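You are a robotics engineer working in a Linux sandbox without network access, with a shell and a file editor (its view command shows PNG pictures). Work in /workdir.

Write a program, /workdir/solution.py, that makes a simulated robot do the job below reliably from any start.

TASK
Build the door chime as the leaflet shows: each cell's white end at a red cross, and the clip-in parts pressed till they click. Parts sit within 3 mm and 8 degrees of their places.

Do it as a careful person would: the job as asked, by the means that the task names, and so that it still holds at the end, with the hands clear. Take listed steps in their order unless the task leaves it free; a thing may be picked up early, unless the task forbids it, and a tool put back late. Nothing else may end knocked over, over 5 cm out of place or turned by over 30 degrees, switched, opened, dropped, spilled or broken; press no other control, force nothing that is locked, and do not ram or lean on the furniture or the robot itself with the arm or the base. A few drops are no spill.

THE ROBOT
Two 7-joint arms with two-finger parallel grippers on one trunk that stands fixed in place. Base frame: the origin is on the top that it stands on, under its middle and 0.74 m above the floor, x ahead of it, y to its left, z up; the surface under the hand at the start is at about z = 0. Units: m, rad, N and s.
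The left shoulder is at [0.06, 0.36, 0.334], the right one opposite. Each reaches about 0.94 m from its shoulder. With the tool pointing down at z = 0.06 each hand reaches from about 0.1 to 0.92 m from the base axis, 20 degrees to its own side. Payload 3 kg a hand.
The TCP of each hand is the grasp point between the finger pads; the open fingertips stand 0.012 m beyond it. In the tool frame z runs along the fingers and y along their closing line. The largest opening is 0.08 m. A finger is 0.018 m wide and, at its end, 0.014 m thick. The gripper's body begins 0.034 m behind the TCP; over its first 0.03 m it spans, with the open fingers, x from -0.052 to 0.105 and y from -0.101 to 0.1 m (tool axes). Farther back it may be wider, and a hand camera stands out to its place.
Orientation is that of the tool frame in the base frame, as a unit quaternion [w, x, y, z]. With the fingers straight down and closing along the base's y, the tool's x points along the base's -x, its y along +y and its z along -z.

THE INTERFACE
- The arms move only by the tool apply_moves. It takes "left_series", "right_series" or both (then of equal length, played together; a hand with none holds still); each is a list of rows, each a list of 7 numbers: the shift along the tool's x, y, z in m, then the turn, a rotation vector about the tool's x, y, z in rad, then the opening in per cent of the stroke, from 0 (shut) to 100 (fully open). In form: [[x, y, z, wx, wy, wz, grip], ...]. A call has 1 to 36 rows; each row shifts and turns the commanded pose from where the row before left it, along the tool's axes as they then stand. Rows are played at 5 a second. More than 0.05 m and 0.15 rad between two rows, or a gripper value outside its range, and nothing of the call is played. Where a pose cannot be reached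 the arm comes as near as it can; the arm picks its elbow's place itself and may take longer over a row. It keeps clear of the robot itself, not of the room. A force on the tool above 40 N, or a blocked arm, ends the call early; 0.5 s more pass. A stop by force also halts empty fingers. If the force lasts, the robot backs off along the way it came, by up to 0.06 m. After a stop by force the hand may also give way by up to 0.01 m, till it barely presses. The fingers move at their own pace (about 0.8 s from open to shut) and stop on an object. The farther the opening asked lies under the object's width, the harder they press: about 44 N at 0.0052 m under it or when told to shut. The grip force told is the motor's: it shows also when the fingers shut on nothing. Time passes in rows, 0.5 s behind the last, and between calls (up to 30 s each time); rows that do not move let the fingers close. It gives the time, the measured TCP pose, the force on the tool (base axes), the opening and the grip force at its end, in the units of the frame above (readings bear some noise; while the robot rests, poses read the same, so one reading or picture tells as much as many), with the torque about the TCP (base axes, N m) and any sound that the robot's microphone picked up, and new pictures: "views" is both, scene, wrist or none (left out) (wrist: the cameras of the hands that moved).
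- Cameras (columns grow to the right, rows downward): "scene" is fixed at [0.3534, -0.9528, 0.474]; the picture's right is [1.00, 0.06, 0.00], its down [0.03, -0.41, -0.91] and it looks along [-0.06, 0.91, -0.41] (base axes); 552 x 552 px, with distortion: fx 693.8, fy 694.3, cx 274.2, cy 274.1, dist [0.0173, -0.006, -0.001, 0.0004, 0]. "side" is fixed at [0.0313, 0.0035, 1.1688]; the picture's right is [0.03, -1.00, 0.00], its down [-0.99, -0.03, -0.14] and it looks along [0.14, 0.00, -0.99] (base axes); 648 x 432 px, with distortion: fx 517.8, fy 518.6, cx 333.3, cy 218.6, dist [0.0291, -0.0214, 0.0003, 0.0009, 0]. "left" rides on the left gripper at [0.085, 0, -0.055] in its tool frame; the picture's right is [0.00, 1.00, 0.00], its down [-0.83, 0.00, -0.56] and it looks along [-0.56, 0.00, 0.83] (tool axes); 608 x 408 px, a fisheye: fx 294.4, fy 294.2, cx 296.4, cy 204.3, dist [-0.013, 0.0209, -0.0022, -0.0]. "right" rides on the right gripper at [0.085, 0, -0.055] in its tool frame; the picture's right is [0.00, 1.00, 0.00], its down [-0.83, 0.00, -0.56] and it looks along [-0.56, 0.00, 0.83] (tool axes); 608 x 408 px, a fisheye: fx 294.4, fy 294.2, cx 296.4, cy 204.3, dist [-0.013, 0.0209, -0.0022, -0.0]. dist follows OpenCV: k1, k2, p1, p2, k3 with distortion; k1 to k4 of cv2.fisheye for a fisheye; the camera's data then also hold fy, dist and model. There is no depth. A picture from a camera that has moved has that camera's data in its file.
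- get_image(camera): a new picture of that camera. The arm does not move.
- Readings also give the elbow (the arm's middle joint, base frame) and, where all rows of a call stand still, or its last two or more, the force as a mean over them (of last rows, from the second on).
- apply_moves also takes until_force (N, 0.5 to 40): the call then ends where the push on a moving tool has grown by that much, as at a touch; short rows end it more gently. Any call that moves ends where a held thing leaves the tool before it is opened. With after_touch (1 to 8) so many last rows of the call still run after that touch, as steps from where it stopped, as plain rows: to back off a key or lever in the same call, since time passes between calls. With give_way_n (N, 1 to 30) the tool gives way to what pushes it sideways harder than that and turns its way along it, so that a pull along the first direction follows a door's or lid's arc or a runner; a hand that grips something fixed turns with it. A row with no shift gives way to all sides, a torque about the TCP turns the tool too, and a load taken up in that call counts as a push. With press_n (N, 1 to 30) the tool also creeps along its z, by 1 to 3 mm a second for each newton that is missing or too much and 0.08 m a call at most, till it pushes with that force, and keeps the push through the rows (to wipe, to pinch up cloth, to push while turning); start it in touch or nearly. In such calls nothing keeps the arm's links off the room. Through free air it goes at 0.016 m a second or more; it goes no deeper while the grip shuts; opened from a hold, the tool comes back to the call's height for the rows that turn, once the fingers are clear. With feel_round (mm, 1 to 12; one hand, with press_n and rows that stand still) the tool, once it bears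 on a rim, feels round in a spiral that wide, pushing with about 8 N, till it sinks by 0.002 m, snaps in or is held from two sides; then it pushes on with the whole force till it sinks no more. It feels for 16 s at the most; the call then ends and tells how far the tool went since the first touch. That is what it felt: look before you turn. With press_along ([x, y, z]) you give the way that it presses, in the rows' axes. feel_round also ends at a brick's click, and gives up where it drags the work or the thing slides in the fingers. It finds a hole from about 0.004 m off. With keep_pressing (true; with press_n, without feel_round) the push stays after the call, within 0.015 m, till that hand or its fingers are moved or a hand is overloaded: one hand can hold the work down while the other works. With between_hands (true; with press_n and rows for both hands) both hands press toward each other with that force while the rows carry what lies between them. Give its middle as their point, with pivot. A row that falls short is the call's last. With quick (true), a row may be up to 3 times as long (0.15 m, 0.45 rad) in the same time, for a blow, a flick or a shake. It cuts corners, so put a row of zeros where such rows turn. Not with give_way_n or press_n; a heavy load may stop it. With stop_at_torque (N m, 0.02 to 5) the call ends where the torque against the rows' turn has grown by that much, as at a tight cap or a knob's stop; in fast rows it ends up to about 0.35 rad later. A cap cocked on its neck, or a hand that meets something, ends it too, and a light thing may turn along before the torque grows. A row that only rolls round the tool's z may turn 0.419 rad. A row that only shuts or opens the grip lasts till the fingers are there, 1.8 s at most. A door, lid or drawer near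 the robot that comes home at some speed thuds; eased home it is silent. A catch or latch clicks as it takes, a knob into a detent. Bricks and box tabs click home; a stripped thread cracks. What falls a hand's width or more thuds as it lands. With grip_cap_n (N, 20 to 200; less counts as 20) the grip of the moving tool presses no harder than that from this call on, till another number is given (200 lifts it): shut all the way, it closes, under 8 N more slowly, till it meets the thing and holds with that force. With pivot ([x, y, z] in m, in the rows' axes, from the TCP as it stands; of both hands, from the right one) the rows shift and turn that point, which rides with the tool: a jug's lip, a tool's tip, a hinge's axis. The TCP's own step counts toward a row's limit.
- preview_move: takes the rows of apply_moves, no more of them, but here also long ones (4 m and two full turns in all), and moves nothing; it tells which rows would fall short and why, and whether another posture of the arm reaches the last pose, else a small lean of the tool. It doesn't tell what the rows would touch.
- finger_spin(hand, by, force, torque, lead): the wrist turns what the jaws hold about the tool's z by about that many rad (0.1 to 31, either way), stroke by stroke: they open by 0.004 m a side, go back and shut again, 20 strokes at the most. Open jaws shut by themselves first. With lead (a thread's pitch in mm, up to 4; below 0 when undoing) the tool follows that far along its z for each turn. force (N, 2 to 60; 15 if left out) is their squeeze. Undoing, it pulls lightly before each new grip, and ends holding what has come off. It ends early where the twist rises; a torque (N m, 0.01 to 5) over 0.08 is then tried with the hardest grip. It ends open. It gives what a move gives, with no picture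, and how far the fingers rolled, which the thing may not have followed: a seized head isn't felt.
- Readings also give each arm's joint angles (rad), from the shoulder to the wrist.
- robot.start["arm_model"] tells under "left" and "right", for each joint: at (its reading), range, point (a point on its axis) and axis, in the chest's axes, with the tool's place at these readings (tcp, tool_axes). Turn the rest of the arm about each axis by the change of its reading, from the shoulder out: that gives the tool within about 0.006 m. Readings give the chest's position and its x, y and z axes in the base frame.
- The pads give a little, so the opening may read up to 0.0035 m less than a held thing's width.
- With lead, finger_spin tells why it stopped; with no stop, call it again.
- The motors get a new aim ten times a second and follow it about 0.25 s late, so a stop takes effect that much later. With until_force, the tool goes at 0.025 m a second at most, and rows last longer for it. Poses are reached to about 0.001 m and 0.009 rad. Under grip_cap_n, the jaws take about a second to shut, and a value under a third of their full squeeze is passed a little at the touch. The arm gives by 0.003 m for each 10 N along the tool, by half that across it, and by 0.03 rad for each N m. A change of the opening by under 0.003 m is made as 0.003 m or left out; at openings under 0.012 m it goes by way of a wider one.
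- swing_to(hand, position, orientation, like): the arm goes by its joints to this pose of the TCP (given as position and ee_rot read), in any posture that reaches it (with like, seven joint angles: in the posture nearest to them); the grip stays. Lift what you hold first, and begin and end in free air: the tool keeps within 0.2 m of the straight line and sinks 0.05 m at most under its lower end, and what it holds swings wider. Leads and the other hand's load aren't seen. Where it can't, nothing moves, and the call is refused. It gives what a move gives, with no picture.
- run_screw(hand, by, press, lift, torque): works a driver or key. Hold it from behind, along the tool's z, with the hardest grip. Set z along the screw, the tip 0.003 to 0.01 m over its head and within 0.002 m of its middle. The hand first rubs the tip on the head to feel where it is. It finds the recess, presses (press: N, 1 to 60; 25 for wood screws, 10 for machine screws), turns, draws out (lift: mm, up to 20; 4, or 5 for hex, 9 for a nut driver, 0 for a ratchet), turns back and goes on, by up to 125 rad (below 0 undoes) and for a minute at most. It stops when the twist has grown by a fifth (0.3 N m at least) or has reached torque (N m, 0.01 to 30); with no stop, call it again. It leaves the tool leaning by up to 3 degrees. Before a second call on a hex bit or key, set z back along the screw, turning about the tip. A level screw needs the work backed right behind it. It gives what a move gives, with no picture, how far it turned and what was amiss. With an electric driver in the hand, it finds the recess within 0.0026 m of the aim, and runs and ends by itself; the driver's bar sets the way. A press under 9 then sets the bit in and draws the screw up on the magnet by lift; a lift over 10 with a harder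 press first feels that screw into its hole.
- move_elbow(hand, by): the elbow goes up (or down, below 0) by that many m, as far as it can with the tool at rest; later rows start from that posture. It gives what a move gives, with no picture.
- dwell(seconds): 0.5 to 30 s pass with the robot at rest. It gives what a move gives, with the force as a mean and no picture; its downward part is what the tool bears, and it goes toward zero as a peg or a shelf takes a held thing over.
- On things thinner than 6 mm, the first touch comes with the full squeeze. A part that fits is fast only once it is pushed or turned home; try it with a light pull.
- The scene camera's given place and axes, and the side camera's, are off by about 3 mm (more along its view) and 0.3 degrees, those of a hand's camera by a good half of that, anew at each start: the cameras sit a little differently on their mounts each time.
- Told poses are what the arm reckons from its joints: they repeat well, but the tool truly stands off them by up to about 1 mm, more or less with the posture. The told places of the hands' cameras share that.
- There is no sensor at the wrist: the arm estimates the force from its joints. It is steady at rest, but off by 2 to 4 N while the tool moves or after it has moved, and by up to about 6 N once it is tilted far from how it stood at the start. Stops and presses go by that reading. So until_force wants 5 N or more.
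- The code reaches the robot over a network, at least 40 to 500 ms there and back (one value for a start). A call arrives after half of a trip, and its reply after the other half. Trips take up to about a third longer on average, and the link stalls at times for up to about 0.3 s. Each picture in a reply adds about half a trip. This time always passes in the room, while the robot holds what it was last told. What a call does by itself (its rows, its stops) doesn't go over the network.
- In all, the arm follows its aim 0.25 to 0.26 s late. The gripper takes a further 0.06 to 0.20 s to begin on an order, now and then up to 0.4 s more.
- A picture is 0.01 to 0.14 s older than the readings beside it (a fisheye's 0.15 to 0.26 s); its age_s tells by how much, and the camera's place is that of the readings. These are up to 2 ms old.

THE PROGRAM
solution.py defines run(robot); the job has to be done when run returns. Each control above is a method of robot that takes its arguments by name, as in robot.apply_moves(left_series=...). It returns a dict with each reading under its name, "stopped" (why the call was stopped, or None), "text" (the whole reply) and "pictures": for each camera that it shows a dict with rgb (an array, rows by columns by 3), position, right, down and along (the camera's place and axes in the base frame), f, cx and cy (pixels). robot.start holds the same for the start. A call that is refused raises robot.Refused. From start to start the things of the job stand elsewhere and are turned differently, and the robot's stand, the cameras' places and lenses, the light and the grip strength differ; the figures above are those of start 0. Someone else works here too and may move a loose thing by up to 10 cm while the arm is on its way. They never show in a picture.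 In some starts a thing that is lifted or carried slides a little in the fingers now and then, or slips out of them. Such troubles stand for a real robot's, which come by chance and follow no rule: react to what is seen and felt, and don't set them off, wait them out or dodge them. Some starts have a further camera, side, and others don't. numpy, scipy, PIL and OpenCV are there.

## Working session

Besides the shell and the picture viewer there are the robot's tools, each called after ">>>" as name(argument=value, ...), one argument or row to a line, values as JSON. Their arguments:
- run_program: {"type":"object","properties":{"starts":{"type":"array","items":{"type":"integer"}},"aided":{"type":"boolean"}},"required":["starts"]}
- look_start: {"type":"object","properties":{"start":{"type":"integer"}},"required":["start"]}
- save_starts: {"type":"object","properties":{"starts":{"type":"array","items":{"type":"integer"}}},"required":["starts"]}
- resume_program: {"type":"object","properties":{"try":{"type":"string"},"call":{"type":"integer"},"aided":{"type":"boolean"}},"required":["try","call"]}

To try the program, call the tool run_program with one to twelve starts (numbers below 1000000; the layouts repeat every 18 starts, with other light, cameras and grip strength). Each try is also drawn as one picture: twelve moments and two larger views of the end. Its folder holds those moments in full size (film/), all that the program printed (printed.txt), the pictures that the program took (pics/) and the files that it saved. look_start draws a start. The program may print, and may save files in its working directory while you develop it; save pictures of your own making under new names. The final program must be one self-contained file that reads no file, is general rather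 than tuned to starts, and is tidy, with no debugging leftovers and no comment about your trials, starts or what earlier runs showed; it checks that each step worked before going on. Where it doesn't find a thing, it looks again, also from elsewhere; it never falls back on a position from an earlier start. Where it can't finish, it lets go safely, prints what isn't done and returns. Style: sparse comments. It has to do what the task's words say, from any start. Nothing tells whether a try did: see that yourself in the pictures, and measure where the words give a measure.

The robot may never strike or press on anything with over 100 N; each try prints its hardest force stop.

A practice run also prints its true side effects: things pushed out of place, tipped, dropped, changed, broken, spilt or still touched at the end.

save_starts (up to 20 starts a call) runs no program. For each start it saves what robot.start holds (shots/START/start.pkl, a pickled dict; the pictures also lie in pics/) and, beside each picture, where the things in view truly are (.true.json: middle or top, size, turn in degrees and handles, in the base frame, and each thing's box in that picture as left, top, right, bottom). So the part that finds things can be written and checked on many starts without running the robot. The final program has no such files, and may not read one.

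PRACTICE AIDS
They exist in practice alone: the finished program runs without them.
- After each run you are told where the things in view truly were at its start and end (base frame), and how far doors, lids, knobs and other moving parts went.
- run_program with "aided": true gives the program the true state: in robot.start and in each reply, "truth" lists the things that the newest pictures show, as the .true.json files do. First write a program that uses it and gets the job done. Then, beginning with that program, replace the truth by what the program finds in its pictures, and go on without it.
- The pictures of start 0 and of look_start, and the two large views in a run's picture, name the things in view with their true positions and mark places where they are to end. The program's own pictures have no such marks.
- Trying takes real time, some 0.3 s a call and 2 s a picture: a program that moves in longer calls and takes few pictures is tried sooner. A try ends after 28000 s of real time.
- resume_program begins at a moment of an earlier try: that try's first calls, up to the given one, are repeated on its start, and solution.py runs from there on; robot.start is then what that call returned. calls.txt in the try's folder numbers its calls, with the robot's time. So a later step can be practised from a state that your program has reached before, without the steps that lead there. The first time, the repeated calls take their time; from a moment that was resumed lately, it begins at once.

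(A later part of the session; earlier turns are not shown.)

>>> run_program(
  starts=[54,55,56,57,59,61,62,65,66,68,70,71],
)

```text
start 54: the program ran to its end; ended at 1150 s after 495 calls; force stops 0; side effects: none; picture: runs/022_start54/film.png
truly, at the start (base frame, m): long tone bar middle [0.35, 0.305, 0.019], turned -90.0 degrees; short tone bar middle [0.4, 0.305, 0.019], turned -90.0 degrees; chime cell middle [0.372, -0.197, 0.017], turned 180.0 degrees; chime cell middle [0.372, -0.283, 0.017], turned 180.0 degrees; bar mount middle [0.381, 0.185, 0.008], turned 45.0 degrees; bar mount middle [0.293, 0.22, 0.008], turned -30.0 degrees; bar mount middle [0.207, 0.31, 0.008], turned -2.0 degrees; bar mount middle [0.232, 0.41, 0.008], turned 13.0 degrees; long resonator middle [0.43, 0.043, 0.01], turned -103.0 degrees; short resonator middle [0.113, 0.238, 0.01], turned -137.0 degrees; striker coil middle [0.44, -0.204, 0.012], turned 7.0 degrees; striker coil middle [0.249, -0.404, 0.012], turned 33.0 degrees; terminal block middle [0.148, -0.245, 0.007], turned -36.0 degrees; cell strap middle [0.235, -0.233, 0.006], turned 124.0 degrees; door chime leaflet middle [0.591, 0.02, 0.133], turned -92.0 degrees; chime back plate middle [0.245, 0.02, 0.022], turned -90.0 degrees
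truly, at the end (base frame, m): long tone bar middle [0.196, 0.018, 0.031], turned 90.0 degrees; short tone bar middle [0.296, 0.019, 0.031], turned 90.0 degrees; chime cell middle [0.267, -0.064, 0.02], turned -180.0 degrees; chime cell middle [0.224, -0.064, 0.02], turned 0.0 degrees; bar mount middle [0.196, 0.074, 0.019], turned 90.0 degrees; bar mount middle [0.196, -0.036, 0.019], turned -90.0 degrees; bar mount middle [0.296, 0.066, 0.019], turned -90.0 degrees; bar mount middle [0.296, -0.028, 0.019], turned -90.0 degrees; long resonator middle [0.169, 0.019, 0.024], turned 90.0 degrees; short resonator middle [0.322, 0.019, 0.024], turned -90.0 degrees; striker coil middle [0.246, 0.098, 0.024], turned -90.0 degrees; striker coil middle [0.246, 0.046, 0.024], turned -90.0 degrees; terminal block middle [0.246, 0.0, 0.018], turned -90.0 degrees; cell strap middle [0.246, -0.064, 0.04], turned -90.0 degrees
the fingers did not get the short resonator; trying again
the short resonator met something on its way down; trying again
The door chime is built.

start 55: the program ran to its end; ended at 1266 s after 605 calls; force stops 2, the hardest at 42 N; side effects: none; picture: runs/022_start55/film.png
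truly, at the start (base frame, m): long tone bar middle [0.45, 0.505, 0.019], turned -90.0 degrees; short tone bar middle [0.5, 0.505, 0.019], turned -90.0 degrees; chime cell middle [0.472, 0.003, 0.017], turned 180.0 degrees; chime cell middle [0.472, -0.083, 0.017], turned 180.0 degrees; bar mount middle [0.617, 0.47, 0.008], turned 116.0 degrees; bar mount middle [0.418, 0.39, 0.008], turned 108.0 degrees; bar mount middle [0.526, 0.345, 0.008], turned 12.0 degrees; bar mount middle [0.268, 0.639, 0.008], turned -66.0 degrees; long resonator middle [0.272, 0.53, 0.01], turned -141.0 degrees; short resonator middle [0.388, 0.467, 0.01], turned -111.0 degrees; striker coil middle [0.407, -0.128, 0.012], turned -13.0 degrees; striker coil middle [0.351, 0.005, 0.012], turned -35.0 degrees; terminal block middle [0.21, -0.228, 0.007], turned -37.0 degrees; cell strap middle [0.555, -0.081, 0.006], turned -86.0 degrees; door chime leaflet middle [0.679, 0.173, 0.133], turned -89.0 degrees; chime back plate middle [0.345, 0.22, 0.022], turned -90.0 degrees
truly, at the end (base frame, m): long tone bar middle [0.293, 0.22, 0.031], turned 90.0 degrees; short tone bar middle [0.393, 0.22, 0.031], turned 90.0 degrees; chime cell middle [0.366, 0.137, 0.02], turned -179.0 degrees; chime cell middle [0.323, 0.137, 0.02], turned 0.0 degrees; bar mount middle [0.393, 0.268, 0.019], turned -90.0 degrees; bar mount middle [0.293, 0.275, 0.019], turned -90.0 degrees; bar mount middle [0.293, 0.165, 0.019], turned -90.0 degrees; bar mount middle [0.393, 0.174, 0.019], turned -89.0 degrees; long resonator middle [0.267, 0.22, 0.024], turned -90.0 degrees; short resonator middle [0.42, 0.221, 0.024], turned -90.0 degrees; striker coil middle [0.343, 0.3, 0.024], turned 90.0 degrees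; striker coil middle [0.343, 0.248, 0.024], turned -90.0 degrees; terminal block middle [0.343, 0.202, 0.018], turned -90.0 degrees; cell strap middle [0.344, 0.138, 0.04], turned 90.0 degrees
no way for the left arm; trying again
no way for the left arm; trying again
no way for the left arm; trying again
no way for the left arm; trying again
the bar mount has slid in the fingers; trying again
The door chime is built.

start 56: the program ran to its end; ended at 1348 s after 530 calls; force stops 0; side effects: none; picture: runs/022_start56/film.png
truly, at the start (base frame, m): long tone bar middle [0.4, 0.155, 0.019], turned -90.0 degrees; short tone bar middle [0.45, 0.155, 0.019], turned -90.0 degrees; chime cell middle [0.422, -0.347, 0.017], turned 180.0 degrees; chime cell middle [0.422, -0.433, 0.017], turned 180.0 degrees; bar mount middle [0.119, -0.118, 0.008], turned 34.0 degrees; bar mount middle [0.451, -0.093, 0.008], turned 30.0 degrees; bar mount middle [0.338, 0.134, 0.008], turned 177.0 degrees; bar mount middle [0.295, 0.129, 0.008], turned -52.0 degrees; long resonator middle [0.177, 0.066, 0.01], turned -23.0 degrees; short resonator middle [0.146, 0.243, 0.01], turned -169.0 degrees; striker coil middle [0.471, -0.222, 0.012], turned 41.0 degrees; striker coil middle [0.319, -0.421, 0.012], turned -114.0 degrees; terminal block middle [0.333, -0.503, 0.007], turned -16.0 degrees; cell strap middle [0.467, -0.487, 0.006], turned -89.0 degrees; door chime leaflet middle [0.646, -0.132, 0.133], turned -87.0 degrees; chime back plate middle [0.295, -0.13, 0.022], turned -90.0 degrees
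truly, at the end (base frame, m): long tone bar middle [0.247, -0.131, 0.031], turned 89.0 degrees; short tone bar middle [0.346, -0.131, 0.031], turned 90.0 degrees; chime cell middle [0.274, -0.214, 0.02], turned -1.0 degrees; chime cell middle [0.317, -0.215, 0.02], turned 180.0 degrees; bar mount middle [0.347, -0.085, 0.019], turned -91.0 degrees; bar mount middle [0.246, -0.186, 0.019], turned -91.0 degrees; bar mount middle [0.346, -0.179, 0.019], turned -91.0 degrees; bar mount middle [0.247, -0.076, 0.019], turned 89.0 degrees; long resonator middle [0.22, -0.131, 0.024], turned -91.0 degrees; short resonator middle [0.373, -0.132, 0.024], turned -90.0 degrees; striker coil middle [0.297, -0.053, 0.024], turned -90.0 degrees; striker coil middle [0.297, -0.105, 0.024], turned -91.0 degrees; terminal block middle [0.296, -0.151, 0.018], turned -90.0 degrees; cell strap middle [0.296, -0.215, 0.04], turned 90.0 degrees
the fingers did not get the short resonator; trying again
the fingers did not get the short resonator; trying again
the fingers did not get the short resonator; trying again
the fingers did not get the short resonator; trying again
the fingers did not get the short resonator; trying again
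the short resonator is not where it was; trying again
The door chime is built.

start 57: the program ran to its end; ended at 972 s after 406 calls; force stops 0; side effects: none; picture: runs/022_start57/film.png
truly, at the start (base frame, m): long tone bar middle [0.45, 0.305, 0.019], turned -90.0 degrees; short tone bar middle [0.5, 0.305, 0.019], turned -90.0 degrees; chime cell middle [0.472, -0.197, 0.017], turned 180.0 degrees; chime cell middle [0.472, -0.283, 0.017], turned 180.0 degrees; bar mount middle [0.127, 0.261, 0.008], turned -29.0 degrees; bar mount middle [0.491, 0.091, 0.008], turned -169.0 degrees; bar mount middle [0.253, 0.226, 0.008], turned 150.0 degrees; bar mount middle [0.491, 0.181, 0.008], turned 109.0 degrees; long resonator middle [0.516, 0.013, 0.01], turned 173.0 degrees; short resonator middle [0.387, 0.312, 0.01], turned 122.0 degrees; striker coil middle [0.379, -0.423, 0.012], turned -95.0 degrees; striker coil middle [0.295, -0.282, 0.012], turned 150.0 degrees; terminal block middle [0.376, -0.36, 0.007], turned -102.0 degrees; cell strap middle [0.309, -0.184, 0.006], turned -89.0 degrees; door chime leaflet middle [0.696, 0.052, 0.133], turned -90.0 degrees; chime back plate middle [0.345, 0.02, 0.022], turned -90.0 degrees
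truly, at the end (base frame, m): long tone bar middle [0.293, 0.02, 0.031], turned 90.0 degrees; short tone bar middle [0.393, 0.02, 0.031], turned 90.0 degrees; chime cell middle [0.323, -0.063, 0.02], turned 1.0 degrees; chime cell middle [0.364, -0.063, 0.02], turned 180.0 degrees; bar mount middle [0.393, 0.066, 0.019], turned -90.0 degrees; bar mount middle [0.293, 0.075, 0.019], turned 90.0 degrees; bar mount middle [0.393, -0.028, 0.019], turned -90.0 degrees; bar mount middle [0.293, -0.036, 0.019], turned -90.0 degrees; long resonator middle [0.267, 0.019, 0.024], turned -90.0 degrees; short resonator middle [0.42, 0.019, 0.024], turned -90.0 degrees; striker coil middle [0.343, 0.098, 0.024], turned -90.0 degrees; striker coil middle [0.343, 0.046, 0.024], turned -90.0 degrees; terminal block middle [0.343, 0.0, 0.018], turned -90.0 degrees; cell strap middle [0.343, -0.064, 0.04], turned 90.0 degrees
the cell does not go into its place; trying again
the bar mount is not where it was; trying again
The door chime is built.

start 59: the program ran to its end; ended at 1772 s after 847 calls; force stops 2, the hardest at 40 N; side effects: none; picture: runs/022_start59/film.png
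truly, at the start (base frame, m): long tone bar middle [0.45, 0.505, 0.019], turned -90.0 degrees; short tone bar middle [0.5, 0.505, 0.019], turned -90.0 degrees; chime cell middle [0.472, 0.003, 0.017], turned 180.0 degrees; chime cell middle [0.472, -0.083, 0.017], turned 180.0 degrees; bar mount middle [0.507, 0.209, 0.008], turned -58.0 degrees; bar mount middle [0.399, 0.571, 0.008], turned -9.0 degrees; bar mount middle [0.499, 0.296, 0.008], turned 168.0 degrees; bar mount middle [0.56, 0.542, 0.008], turned 41.0 degrees; long resonator middle [0.154, 0.536, 0.01], turned -91.0 degrees; short resonator middle [0.285, 0.444, 0.01], turned -143.0 degrees; striker coil middle [0.146, 0.124, 0.012], turned 138.0 degrees; striker coil middle [0.498, -0.219, 0.012], turned -170.0 degrees; terminal block middle [0.53, -0.099, 0.007], turned -112.0 degrees; cell strap middle [0.395, -0.173, 0.006], turned 49.0 degrees; door chime leaflet middle [0.684, 0.138, 0.133], turned -93.0 degrees; chime back plate middle [0.345, 0.22, 0.022], turned -90.0 degrees
truly, at the end (base frame, m): long tone bar middle [0.45, 0.505, 0.019], turned -90.0 degrees; short tone bar middle [0.5, 0.505, 0.019], turned -90.0 degrees; chime cell middle [0.323, 0.137, 0.02], turned 0.0 degrees; chime cell middle [0.367, 0.136, 0.02], turned -180.0 degrees; bar mount middle [0.295, 0.164, 0.02], turned -88.0 degrees; bar mount middle [0.189, 0.76, 0.012], turned 29.0 degrees; bar mount middle [0.33, 0.701, 0.012], turned -180.0 degrees; bar mount middle [0.56, 0.542, 0.008], turned 41.0 degrees; long resonator middle [0.268, 0.22, 0.024], turned -90.0 degrees; short resonator middle [0.421, 0.22, 0.024], turned -90.0 degrees; striker coil middle [0.345, 0.299, 0.024], turned -90.0 degrees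; striker coil middle [0.345, 0.247, 0.024], turned -90.0 degrees; terminal block middle [0.345, 0.201, 0.018], turned -90.0 degrees; cell strap middle [0.345, 0.137, 0.04], turned -90.0 degrees
the left arm stopped: stopped (left hand): the held thing left the tool; the commanded pose is now the measured one; trying again
no way for the left arm; trying again
the coil has slipped out of the fingers; trying again
the right arm stopped: stopped in row 3 (right hand): the held thing left the tool; the commanded pose is now the measured one; trying again
the left arm stopped: stopped in row 17 (left hand): the held thing left the tool; the commanded pose is now the measured one; trying again
no way for the left arm; trying again
the left arm stopped: stopped (left hand): the held thing left the tool; the commanded pose is now the measured one; trying again
no way for the left arm; trying again
no way for the left arm; trying again
no way for the left arm; trying again
no way for the left arm; trying again
no way for the left arm; trying again
no way for the left arm; trying again
no way for the left arm; trying again
no way for the left arm; trying again
Stopped, as no way for the left arm. Not fitted: bar mount, bar mount, bar mount, bar mount, long tone bar, short tone bar.

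start 61: the program ran to its end; ended at 1144 s after 426 calls; force stops 1, the hardest at 40 N; side effects: none; picture: runs/022_start61/film.png
truly, at the start (base frame, m): long tone bar middle [0.45, 0.205, 0.019], turned -90.0 degrees; short tone bar middle [0.5, 0.205, 0.019], turned -90.0 degrees; chime cell middle [0.472, -0.297, 0.017], turned 180.0 degrees; chime cell middle [0.472, -0.383, 0.017], turned 180.0 degrees; bar mount middle [0.364, 0.266, 0.008], turned -38.0 degrees; bar mount middle [0.304, 0.239, 0.008], turned 92.0 degrees; bar mount middle [0.318, 0.297, 0.008], turned -99.0 degrees; bar mount middle [0.399, 0.31, 0.008], turned -33.0 degrees; long resonator middle [0.172, 0.204, 0.01], turned -34.0 degrees; short resonator middle [0.36, 0.136, 0.01], turned -154.0 degrees; striker coil middle [0.525, -0.208, 0.012], turned -21.0 degrees; striker coil middle [0.425, -0.536, 0.012], turned -91.0 degrees; terminal block middle [0.209, -0.158, 0.007], turned 33.0 degrees; cell strap middle [0.365, -0.32, 0.006], turned 111.0 degrees; door chime leaflet middle [0.679, -0.119, 0.133], turned -90.0 degrees; chime back plate middle [0.345, -0.08, 0.022], turned -90.0 degrees
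truly, at the end (base frame, m): long tone bar middle [0.296, -0.081, 0.031], turned 90.0 degrees; short tone bar middle [0.396, -0.081, 0.031], turned 90.0 degrees; chime cell middle [0.367, -0.164, 0.02], turned 180.0 degrees; chime cell middle [0.324, -0.163, 0.02], turned 0.0 degrees; bar mount middle [0.296, -0.025, 0.019], turned 90.0 degrees; bar mount middle [0.396, -0.128, 0.019], turned -90.0 degrees; bar mount middle [0.396, -0.034, 0.019], turned -91.0 degrees; bar mount middle [0.296, -0.136, 0.019], turned -90.0 degrees; long resonator middle [0.269, -0.08, 0.024], turned -90.0 degrees; short resonator middle [0.422, -0.081, 0.024], turned -90.0 degrees; striker coil middle [0.346, -0.054, 0.024], turned -90.0 degrees; striker coil middle [0.346, -0.002, 0.024], turned -90.0 degrees; terminal block middle [0.346, -0.1, 0.018], turned -91.0 degrees; cell strap middle [0.345, -0.164, 0.04], turned -90.0 degrees
the cell does not go into its place; trying again
the long resonator is not where it was; trying again
The door chime is built.

start 62: the program ran to its end; ended at 1133 s after 480 calls; force stops 0; side effects: none; picture: runs/022_start62/film.png
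truly, at the start (base frame, m): long tone bar middle [0.4, 0.155, 0.019], turned -90.0 degrees; short tone bar middle [0.45, 0.155, 0.019], turned -90.0 degrees; chime cell middle [0.422, -0.347, 0.017], turned 180.0 degrees; chime cell middle [0.422, -0.433, 0.017], turned 180.0 degrees; bar mount middle [0.436, -0.101, 0.008], turned 14.0 degrees; bar mount middle [0.484, -0.018, 0.008], turned -65.0 degrees; bar mount middle [0.559, 0.165, 0.008], turned -21.0 degrees; bar mount middle [0.249, 0.185, 0.008], turned -163.0 degrees; long resonator middle [0.216, 0.087, 0.01], turned -64.0 degrees; short resonator middle [0.302, 0.093, 0.01], turned -103.0 degrees; striker coil middle [0.48, -0.418, 0.012], turned 7.0 degrees; striker coil middle [0.132, -0.469, 0.012], turned -81.0 degrees; terminal block middle [0.307, -0.352, 0.007], turned 150.0 degrees; cell strap middle [0.231, -0.457, 0.006], turned -80.0 degrees; door chime leaflet middle [0.631, -0.141, 0.133], turned -95.0 degrees; chime back plate middle [0.295, -0.13, 0.022], turned -90.0 degrees
truly, at the end (base frame, m): long tone bar middle [0.244, -0.13, 0.031], turned 90.0 degrees; short tone bar middle [0.344, -0.13, 0.031], turned 89.0 degrees; chime cell middle [0.272, -0.212, 0.02], turned 0.0 degrees; chime cell middle [0.314, -0.213, 0.02], turned 180.0 degrees; bar mount middle [0.344, -0.177, 0.019], turned -91.0 degrees; bar mount middle [0.245, -0.074, 0.019], turned 91.0 degrees; bar mount middle [0.244, -0.184, 0.019], turned -90.0 degrees; bar mount middle [0.345, -0.083, 0.019], turned -91.0 degrees; long resonator middle [0.218, -0.129, 0.024], turned -91.0 degrees; short resonator middle [0.371, -0.13, 0.024], turned -91.0 degrees; striker coil middle [0.295, -0.05, 0.024], turned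 -91.0 degrees; striker coil middle [0.294, -0.102, 0.024], turned -90.0 degrees; terminal block middle [0.294, -0.148, 0.018], turned -91.0 degrees; cell strap middle [0.293, -0.212, 0.04], turned 89.0 degrees
the coil is not where it was; trying again
The door chime is built.

start 65: the program ran to its end; ended at 1047 s after 416 calls; force stops 0; side effects: none; picture: runs/022_start65/film.png
truly, at the start (base frame, m): long tone bar middle [0.45, 0.155, 0.019], turned -90.0 degrees; short tone bar middle [0.5, 0.155, 0.019], turned -90.0 degrees; chime cell middle [0.472, -0.347, 0.017], turned 180.0 degrees; chime cell middle [0.472, -0.433, 0.017], turned 180.0 degrees; bar mount middle [0.301, 0.191, 0.008], turned -90.0 degrees; bar mount middle [0.253, 0.061, 0.008], turned -20.0 degrees; bar mount middle [0.318, 0.274, 0.008], turned -122.0 degrees; bar mount middle [0.415, 0.356, 0.008], turned 132.0 degrees; long resonator middle [0.382, 0.198, 0.01], turned 102.0 degrees; short resonator middle [0.583, 0.198, 0.01], turned -123.0 degrees; striker coil middle [0.511, -0.188, 0.012], turned 5.0 degrees; striker coil middle [0.218, -0.423, 0.012], turned -74.0 degrees; terminal block middle [0.531, -0.29, 0.007], turned -148.0 degrees; cell strap middle [0.217, -0.528, 0.006], turned -47.0 degrees; door chime leaflet middle [0.684, -0.089, 0.133], turned -91.0 degrees; chime back plate middle [0.345, -0.13, 0.022], turned -90.0 degrees
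truly, at the end (base frame, m): long tone bar middle [0.294, -0.128, 0.031], turned 90.0 degrees; short tone bar middle [0.394, -0.128, 0.031], turned 90.0 degrees; chime cell middle [0.323, -0.211, 0.02], turned 1.0 degrees; chime cell middle [0.365, -0.211, 0.02], turned 180.0 degrees; bar mount middle [0.394, -0.175, 0.019], turned -90.0 degrees; bar mount middle [0.294, -0.183, 0.019], turned -89.0 degrees; bar mount middle [0.394, -0.081, 0.019], turned -90.0 degrees; bar mount middle [0.294, -0.073, 0.019], turned 90.0 degrees; long resonator middle [0.267, -0.128, 0.024], turned -90.0 degrees; short resonator middle [0.42, -0.128, 0.024], turned -90.0 degrees; striker coil middle [0.344, -0.049, 0.024], turned -90.0 degrees; striker coil middle [0.344, -0.101, 0.024], turned -90.0 degrees; terminal block middle [0.344, -0.147, 0.018], turned -90.0 degrees; cell strap middle [0.344, -0.211, 0.04], turned 90.0 degrees
The door chime is built.

start 66: the program ran to its end; ended at 941 s after 377 calls; force stops 0; side effects: none; picture: runs/022_start66/film.png
truly, at the start (base frame, m): long tone bar middle [0.45, 0.205, 0.019], turned -90.0 degrees; short tone bar middle [0.5, 0.205, 0.019], turned -90.0 degrees; chime cell middle [0.472, -0.297, 0.017], turned 180.0 degrees; chime cell middle [0.472, -0.383, 0.017], turned 180.0 degrees; bar mount middle [0.335, 0.25, 0.008], turned 165.0 degrees; bar mount middle [0.251, 0.289, 0.008], turned -4.0 degrees; bar mount middle [0.546, 0.114, 0.008], turned -3.0 degrees; bar mount middle [0.4, 0.121, 0.008], turned -141.0 degrees; long resonator middle [0.514, 0.049, 0.01], turned -175.0 degrees; short resonator middle [0.271, 0.197, 0.01], turned -93.0 degrees; striker coil middle [0.59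, -0.341, 0.012], turned -84.0 degrees; striker coil middle [0.389, -0.397, 0.012], turned 156.0 degrees; terminal block middle [0.517, -0.208, 0.007], turned -168.0 degrees; cell strap middle [0.549, -0.431, 0.006], turned 88.0 degrees; door chime leaflet middle [0.687, -0.077, 0.133], turned -94.0 degrees; chime back plate middle [0.345, -0.08, 0.022], turned -90.0 degrees
truly, at the end (base frame, m): long tone bar middle [0.293, -0.082, 0.031], turned 90.0 degrees; short tone bar middle [0.393, -0.081, 0.031], turned 90.0 degrees; chime cell middle [0.362, -0.165, 0.02], turned 0.0 degrees; chime cell middle [0.321, -0.164, 0.02], turned 0.0 degrees; bar mount middle [0.393, -0.128, 0.019], turned -91.0 degrees; bar mount middle [0.393, -0.035, 0.019], turned -90.0 degrees; bar mount middle [0.293, -0.026, 0.019], turned 90.0 degrees; bar mount middle [0.293, -0.136, 0.019], turned -90.0 degrees; long resonator middle [0.266, -0.081, 0.024], turned -91.0 degrees; short resonator middle [0.419, -0.082, 0.024], turned -90.0 degrees; striker coil middle [0.343, -0.054, 0.024], turned -90.0 degrees; striker coil middle [0.343, -0.002, 0.024], turned -90.0 degrees; terminal block middle [0.343, -0.1, 0.018], turned -90.0 degrees; cell strap middle [0.342, -0.164, 0.04], turned -91.0 degrees
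the coil is not where it was; trying again
The door chime is built.

start 68: the program ran to its end; ended at 1032 s after 371 calls; force stops 1, the hardest at 46 N; side effects: none; picture: runs/022_start68/film.png
truly, at the start (base frame, m): long tone bar middle [0.45, 0.305, 0.019], turned -90.0 degrees; short tone bar middle [0.5, 0.305, 0.019], turned -90.0 degrees; chime cell middle [0.472, -0.197, 0.017], turned 180.0 degrees; chime cell middle [0.472, -0.283, 0.017], turned 180.0 degrees; bar mount middle [0.511, 0.099, 0.008], turned 35.0 degrees; bar mount middle [0.234, 0.18, 0.008], turned 8.0 degrees; bar mount middle [0.248, 0.317, 0.008], turned -178.0 degrees; bar mount middle [0.3, 0.326, 0.008], turned -134.0 degrees; long resonator middle [0.633, 0.331, 0.01], turned -48.0 degrees; short resonator middle [0.34, 0.246, 0.01], turned 71.0 degrees; striker coil middle [0.384, -0.31, 0.012], turned 108.0 degrees; striker coil middle [0.565, -0.321, 0.012], turned 26.0 degrees; terminal block middle [0.153, -0.091, 0.007], turned -148.0 degrees; cell strap middle [0.553, -0.007, 0.006], turned 167.0 degrees; door chime leaflet middle [0.698, 0.05, 0.133], turned -93.0 degrees; chime back plate middle [0.345, 0.02, 0.022], turned -90.0 degrees
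truly, at the end (base frame, m): long tone bar middle [0.296, 0.018, 0.031], turned 90.0 degrees; short tone bar middle [0.396, 0.019, 0.031], turned 90.0 degrees; chime cell middle [0.326, -0.063, 0.02], turned 0.0 degrees; chime cell middle [0.367, -0.063, 0.02], turned 180.0 degrees; bar mount middle [0.296, -0.036, 0.019], turned -90.0 degrees; bar mount middle [0.296, 0.074, 0.019], turned 90.0 degrees; bar mount middle [0.396, -0.028, 0.019], turned -90.0 degrees; bar mount middle [0.396, 0.066, 0.019], turned -90.0 degrees; long resonator middle [0.269, 0.019, 0.024], turned -90.0 degrees; short resonator middle [0.422, 0.019, 0.024], turned -90.0 degrees; striker coil middle [0.346, 0.046, 0.024], turned -90.0 degrees; striker coil middle [0.346, 0.098, 0.024], turned -90.0 degrees; terminal block middle [0.346, 0.001, 0.018], turned -90.0 degrees; cell strap middle [0.346, -0.064, 0.04], turned -90.0 degrees
the coil is not where it was; trying again
The door chime is built.

start 70: the program ran to its end; ended at 1248 s after 490 calls; force stops 0; side effects: none; picture: runs/022_start70/film.png
truly, at the start (base frame, m): long tone bar middle [0.4, 0.255, 0.019], turned -90.0 degrees; short tone bar middle [0.45, 0.255, 0.019], turned -90.0 degrees; chime cell middle [0.422, -0.247, 0.017], turned 180.0 degrees; chime cell middle [0.422, -0.333, 0.017], turned 180.0 degrees; bar mount middle [0.162, 0.202, 0.008], turned 41.0 degrees; bar mount middle [0.447, 0.07, 0.008], turned -76.0 degrees; bar mount middle [0.355, 0.358, 0.008], turned -14.0 degrees; bar mount middle [0.145, 0.251, 0.008], turned 71.0 degrees; long resonator middle [0.279, 0.289, 0.01], turned 115.0 degrees; short resonator middle [0.185, 0.144, 0.01], turned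 10.0 degrees; striker coil middle [0.099, -0.159, 0.012], turned -38.0 degrees; striker coil middle [0.315, -0.408, 0.012], turned -157.0 degrees; terminal block middle [0.442, -0.153, 0.007], turned -114.0 degrees; cell strap middle [0.27, -0.254, 0.006], turned -61.0 degrees; door chime leaflet middle [0.643, -0.062, 0.133], turned -90.0 degrees; tape measure middle [0.67, -0.61, 0.033], turned -75.0 degrees
truly, at the end (base frame, m): long tone bar middle [0.359, 0.205, 0.013], turned -57.0 degrees; short tone bar middle [0.45, 0.255, 0.019], turned -90.0 degrees; chime cell middle [0.315, -0.113, 0.02], turned -180.0 degrees; chime cell middle [0.274, -0.112, 0.02], turned 0.0 degrees; bar mount middle [0.244, -0.085, 0.019], turned -90.0 degrees; bar mount middle [0.244, 0.026, 0.019], turned 90.0 degrees; bar mount middle [0.344, -0.076, 0.019], turned -90.0 degrees; bar mount middle [0.344, 0.018, 0.019], turned -90.0 degrees; long resonator middle [0.217, -0.03, 0.024], turned -90.0 degrees; short resonator middle [0.37, -0.029, 0.024], turned -90.0 degrees; striker coil middle [0.294, -0.002, 0.024], turned -90.0 degrees; striker coil middle [0.293, 0.05, 0.024], turned -90.0 degrees; terminal block middle [0.294, -0.048, 0.018], turned -90.0 degrees; cell strap middle [0.294, -0.112, 0.04], turned 90.0 degrees
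the right arm stopped: stopped in row 10 (right hand): the held thing left the tool; the commanded pose is now the measured one; trying again
the left arm stopped: stopped (left hand): the held thing left the tool; the commanded pose is now the measured one; trying again
the left arm stopped: stopped (left hand): the held thing left the tool; the commanded pose is now the measured one; trying again
the right arm stopped: stopped in row 8 (right hand): the held thing left the tool; the commanded pose is now the measured one; trying again
the long tone bar is not where it was; trying again
the left arm stopped: stopped in row 3 (left hand): the held thing left the tool; the commanded pose is now the measured one; trying again
the long tone bar is not where it was; trying again
the long tone bar is not where it was; trying again
the long tone bar is not where it was; trying again
the long tone bar is not where it was; trying again
the long tone bar is not where it was; trying again
the long tone bar is not where it was; trying again
Stopped, as the long tone bar is not where it was. Not fitted: long tone bar, short tone bar.

start 71: the program ran to its end; ended at 1114 s after 416 calls; force stops 1, the hardest at 40 N; side effects: none; picture: runs/022_start71/film.png
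truly, at the start (base frame, m): long tone bar middle [0.45, 0.255, 0.019], turned -90.0 degrees; short tone bar middle [0.5, 0.255, 0.019], turned -90.0 degrees; chime cell middle [0.472, -0.247, 0.017], turned 180.0 degrees; chime cell middle [0.472, -0.333, 0.017], turned 180.0 degrees; bar mount middle [0.543, 0.303, 0.008], turned -70.0 degrees; bar mount middle [0.165, 0.006, 0.008], turned -46.0 degrees; bar mount middle [0.217, 0.203, 0.008], turned -25.0 degrees; bar mount middle [0.55, 0.124, 0.008], turned 58.0 degrees; long resonator middle [0.53, -0.003, 0.01], turned 31.0 degrees; short resonator middle [0.339, 0.165, 0.01], turned 18.0 degrees; striker coil middle [0.582, -0.379, 0.012], turned 37.0 degrees; striker coil middle [0.607, -0.263, 0.012], turned 73.0 degrees; terminal block middle [0.5, -0.151, 0.007], turned -70.0 degrees; cell strap middle [0.207, -0.296, 0.006], turned 26.0 degrees; door chime leaflet middle [0.701, -0.008, 0.133], turned -91.0 degrees; chime back plate middle [0.345, -0.03, 0.022], turned -90.0 degrees
truly, at the end (base frame, m): long tone bar middle [0.295, -0.032, 0.031], turned 89.0 degrees; short tone bar middle [0.395, -0.031, 0.031], turned 89.0 degrees; chime cell middle [0.365, -0.115, 0.02], turned 180.0 degrees; chime cell middle [0.324, -0.114, 0.02], turned 0.0 degrees; bar mount middle [0.295, -0.086, 0.019], turned -91.0 degrees; bar mount middle [0.296, 0.024, 0.019], turned 89.0 degrees; bar mount middle [0.396, 0.015, 0.019], turned -91.0 degrees; bar mount middle [0.395, -0.079, 0.019], turned -91.0 degrees; long resonator middle [0.269, -0.031, 0.024], turned -91.0 degrees; short resonator middle [0.422, -0.032, 0.024], turned -91.0 degrees; striker coil middle [0.346, 0.047, 0.024], turned -91.0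 degrees; striker coil middle [0.346, -0.005, 0.024], turned -91.0 degrees; terminal block middle [0.345, -0.051, 0.018], turned 89.0 degrees; cell strap middle [0.345, -0.115, 0.04], turned -90.0 degrees
the right arm stopped: stopped in row 5 (right hand): the held thing left the tool; the commanded pose is now the measured one; trying again
the terminal block has slid in the fingers; trying again
the terminal block is not where it was; trying again
The door chime is built.
```

```bash
cd /workdir; ls runs/022_start66 | grep -v pkl; ls runs/022_start66/film; W=170 ./lg.sh runs/022_start66/log.txt | awk '/move cell/{f=1} /move strap/{f=0} f' | head -60
```

```text
calls.txt
film
film.png
log.txt
pics
printed.txt
solution.py
00_0s.png
01_23s.png
02_91s.png
03_118s.png
04_151s.png
05_220s.png
06_282s.png
07_399s.png
08_495s.png
09_613s.png
10_848s.png
11_941s.png
 277.2 move cell right (471.7 -296.6 16.9 mm) (0 0 1) -> (364.6 -164.6 7.0 mm) (0 0 1) True
 278.6 locate [-0.3 -0.1 -0.0 mm | 0.0 -0.0 0.3 deg] 0.905   [v039] r
 281.7 at part [0.4 0.4 -0.5 mm | 0.2 -0.0 -0.2 deg]
 283.1 width -0.0024   [v040] r
 283.1 hold [-0.2 0.9 -0.0 mm | -0.0 -0.0 0.1 deg] 0.688
 286.1 hold [0.5 -0.0 0.0 mm | 0.0 -0.0 -0.1 deg] 0.871   [v041] r
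 286.1 plate [0.1 0.0 0.2 mm | 0.0 0.0 0.1 deg] 0.859
 289.8    touch r12 F [0.7, 2.2, 1.6] z 46.7 w 47.6
 289.8 push 15 [0.2 -0.2 8.2 mm | -0.1 -0.2 -0.2 deg] False
 291.0 hold [-0.5 0.0 -0.0 mm | -0.0 0.0 0.1 deg] 0.953   [v042] r
 291.0 plate [0.3 -0.3 0.2 mm | 0.0 0.0 -0.0 deg] 0.858
 295.1    touch r14 F [-0.9, 1.1, 0.9] z 38.4 w 47.6
 295.1 push 15 [0.2 0.8 -0.1 mm | 0.2 0.1 -0.0 deg] False
 296.9 locate [-0.3 -0.8 -0.0 mm | -0.0 -0.0 -0.2 deg] 0.885   [v043] r
 298.8 inspect cell <cell (0 0 1) 0.87 0.149 1 False>   [v044] r
 298.8 move cell right (471.8 -382.3 16.9 mm) (0 0 1) -> (323.0 -164.6 7.0 mm) (0 0 1) True
 300.3 locate [-0.3 -0.6 -0.0 mm | 0.0 -0.0 0.2 deg] 0.902   [v045] r
 303.4 at part [0.9 0.2 0.1 mm | 0.1 -0.2 0.0 deg]
 305.3 width -0.0027   [v046] r
 305.3 hold [-0.1 0.9 -0.0 mm | 0.0 -0.0 0.1 deg] 0.632
 311.3 hold [0.7 -0.0 0.0 mm | 0.0 -0.0 -0.1 deg] 0.892   [v047] r
 311.3 plate [-0.2 0.4 -0.2 mm | -0.0 0.0 0.0 deg] 0.874
 315.5    touch r14 F [-0.1, -0.4, 3.5] z 47.2 w 47.3
 315.5 push 15 [0.2 0.3 8.0 mm | 0.6 -0.0 0.4 deg] False
 316.7 hold [-0.6 0.0 -0.0 mm | -0.0 0.0 0.1 deg] 0.806   [v048] r
 316.7 plate [-0.1 0.8 -0.2 mm | -0.0 0.0 0.1 deg] 0.828
 320.2    touch r10 F [1.4, 2.1, -0.7] z 47.3 w 47.3
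 320.2 push 15 [0.9 0.2 8.1 mm | 0.3 -0.0 0.2 deg] False
 321.4 hold [0.2 0.0 -0.0 mm | 0.0 -0.0 -0.1 deg] 0.959   [v049] r
 321.4 plate [0.1 -0.1 -0.0 mm | 0.0 0.0 -0.0 deg] 0.819
 325.2    touch r13 F [-1.4, 0.3, -0.7] z 38.8 w 47.3
 325.2 push 15 [-0.4 0.1 -0.4 mm | -0.1 -0.3 -0.1 deg] False
 327.1 locate [-1.8 0.7 0.0 mm | -0.0 -0.0 0.4 deg] 0.743   [v050] r
 329.4 inspect strap <strap (0 0 1) 1 0.163 0.554 False>   [v051] r
```

View /workdir/runs/022_start66/film.png

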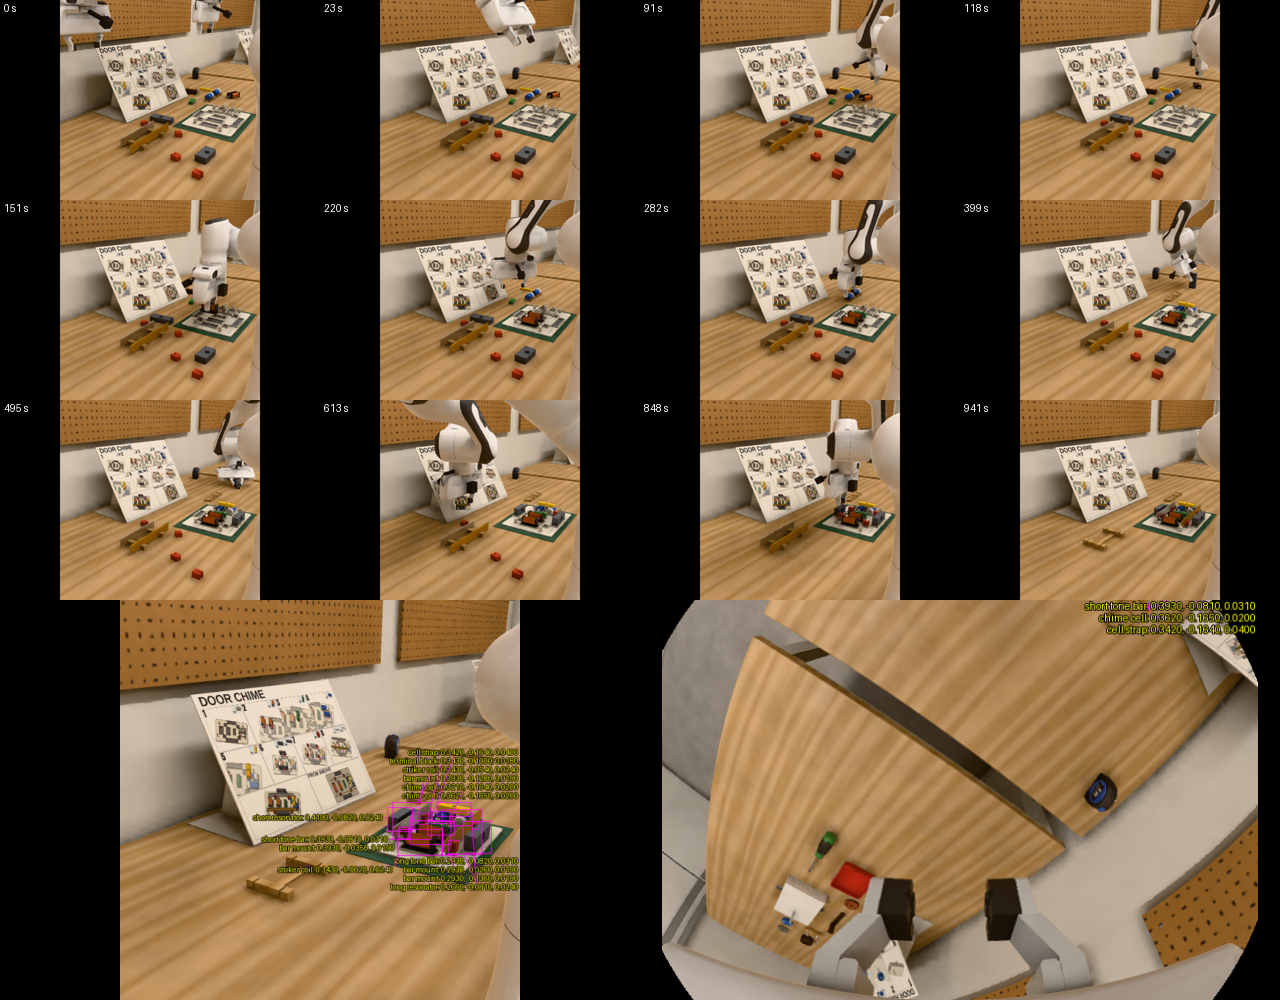

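```bash
cd /workdir && export OMP_NUM_THREADS=1 && cat > x.py <<'E'
from dev import *
import glob
ims=[]
last=sorted(glob.glob('runs/022_start66/v*.pkl'))
for f in ['runs/022_start66/v%03d.pkl'%n for n in (41,43,47,50,53)]+last[-3:-2]:
    v=loadv(f); c=v.project(apply(v.d['plate'],np.array([0.083,0,0.013])))
    im=draw(v,[],3,c,(180,140),0.7); cv2.putText(im,f[-7:-4],(5,25),0,.8,(0,255,255),2); ims.append(im)
save('v/a.png',grid(ims,3))
E
python x.py
```

```text
(no output)
```

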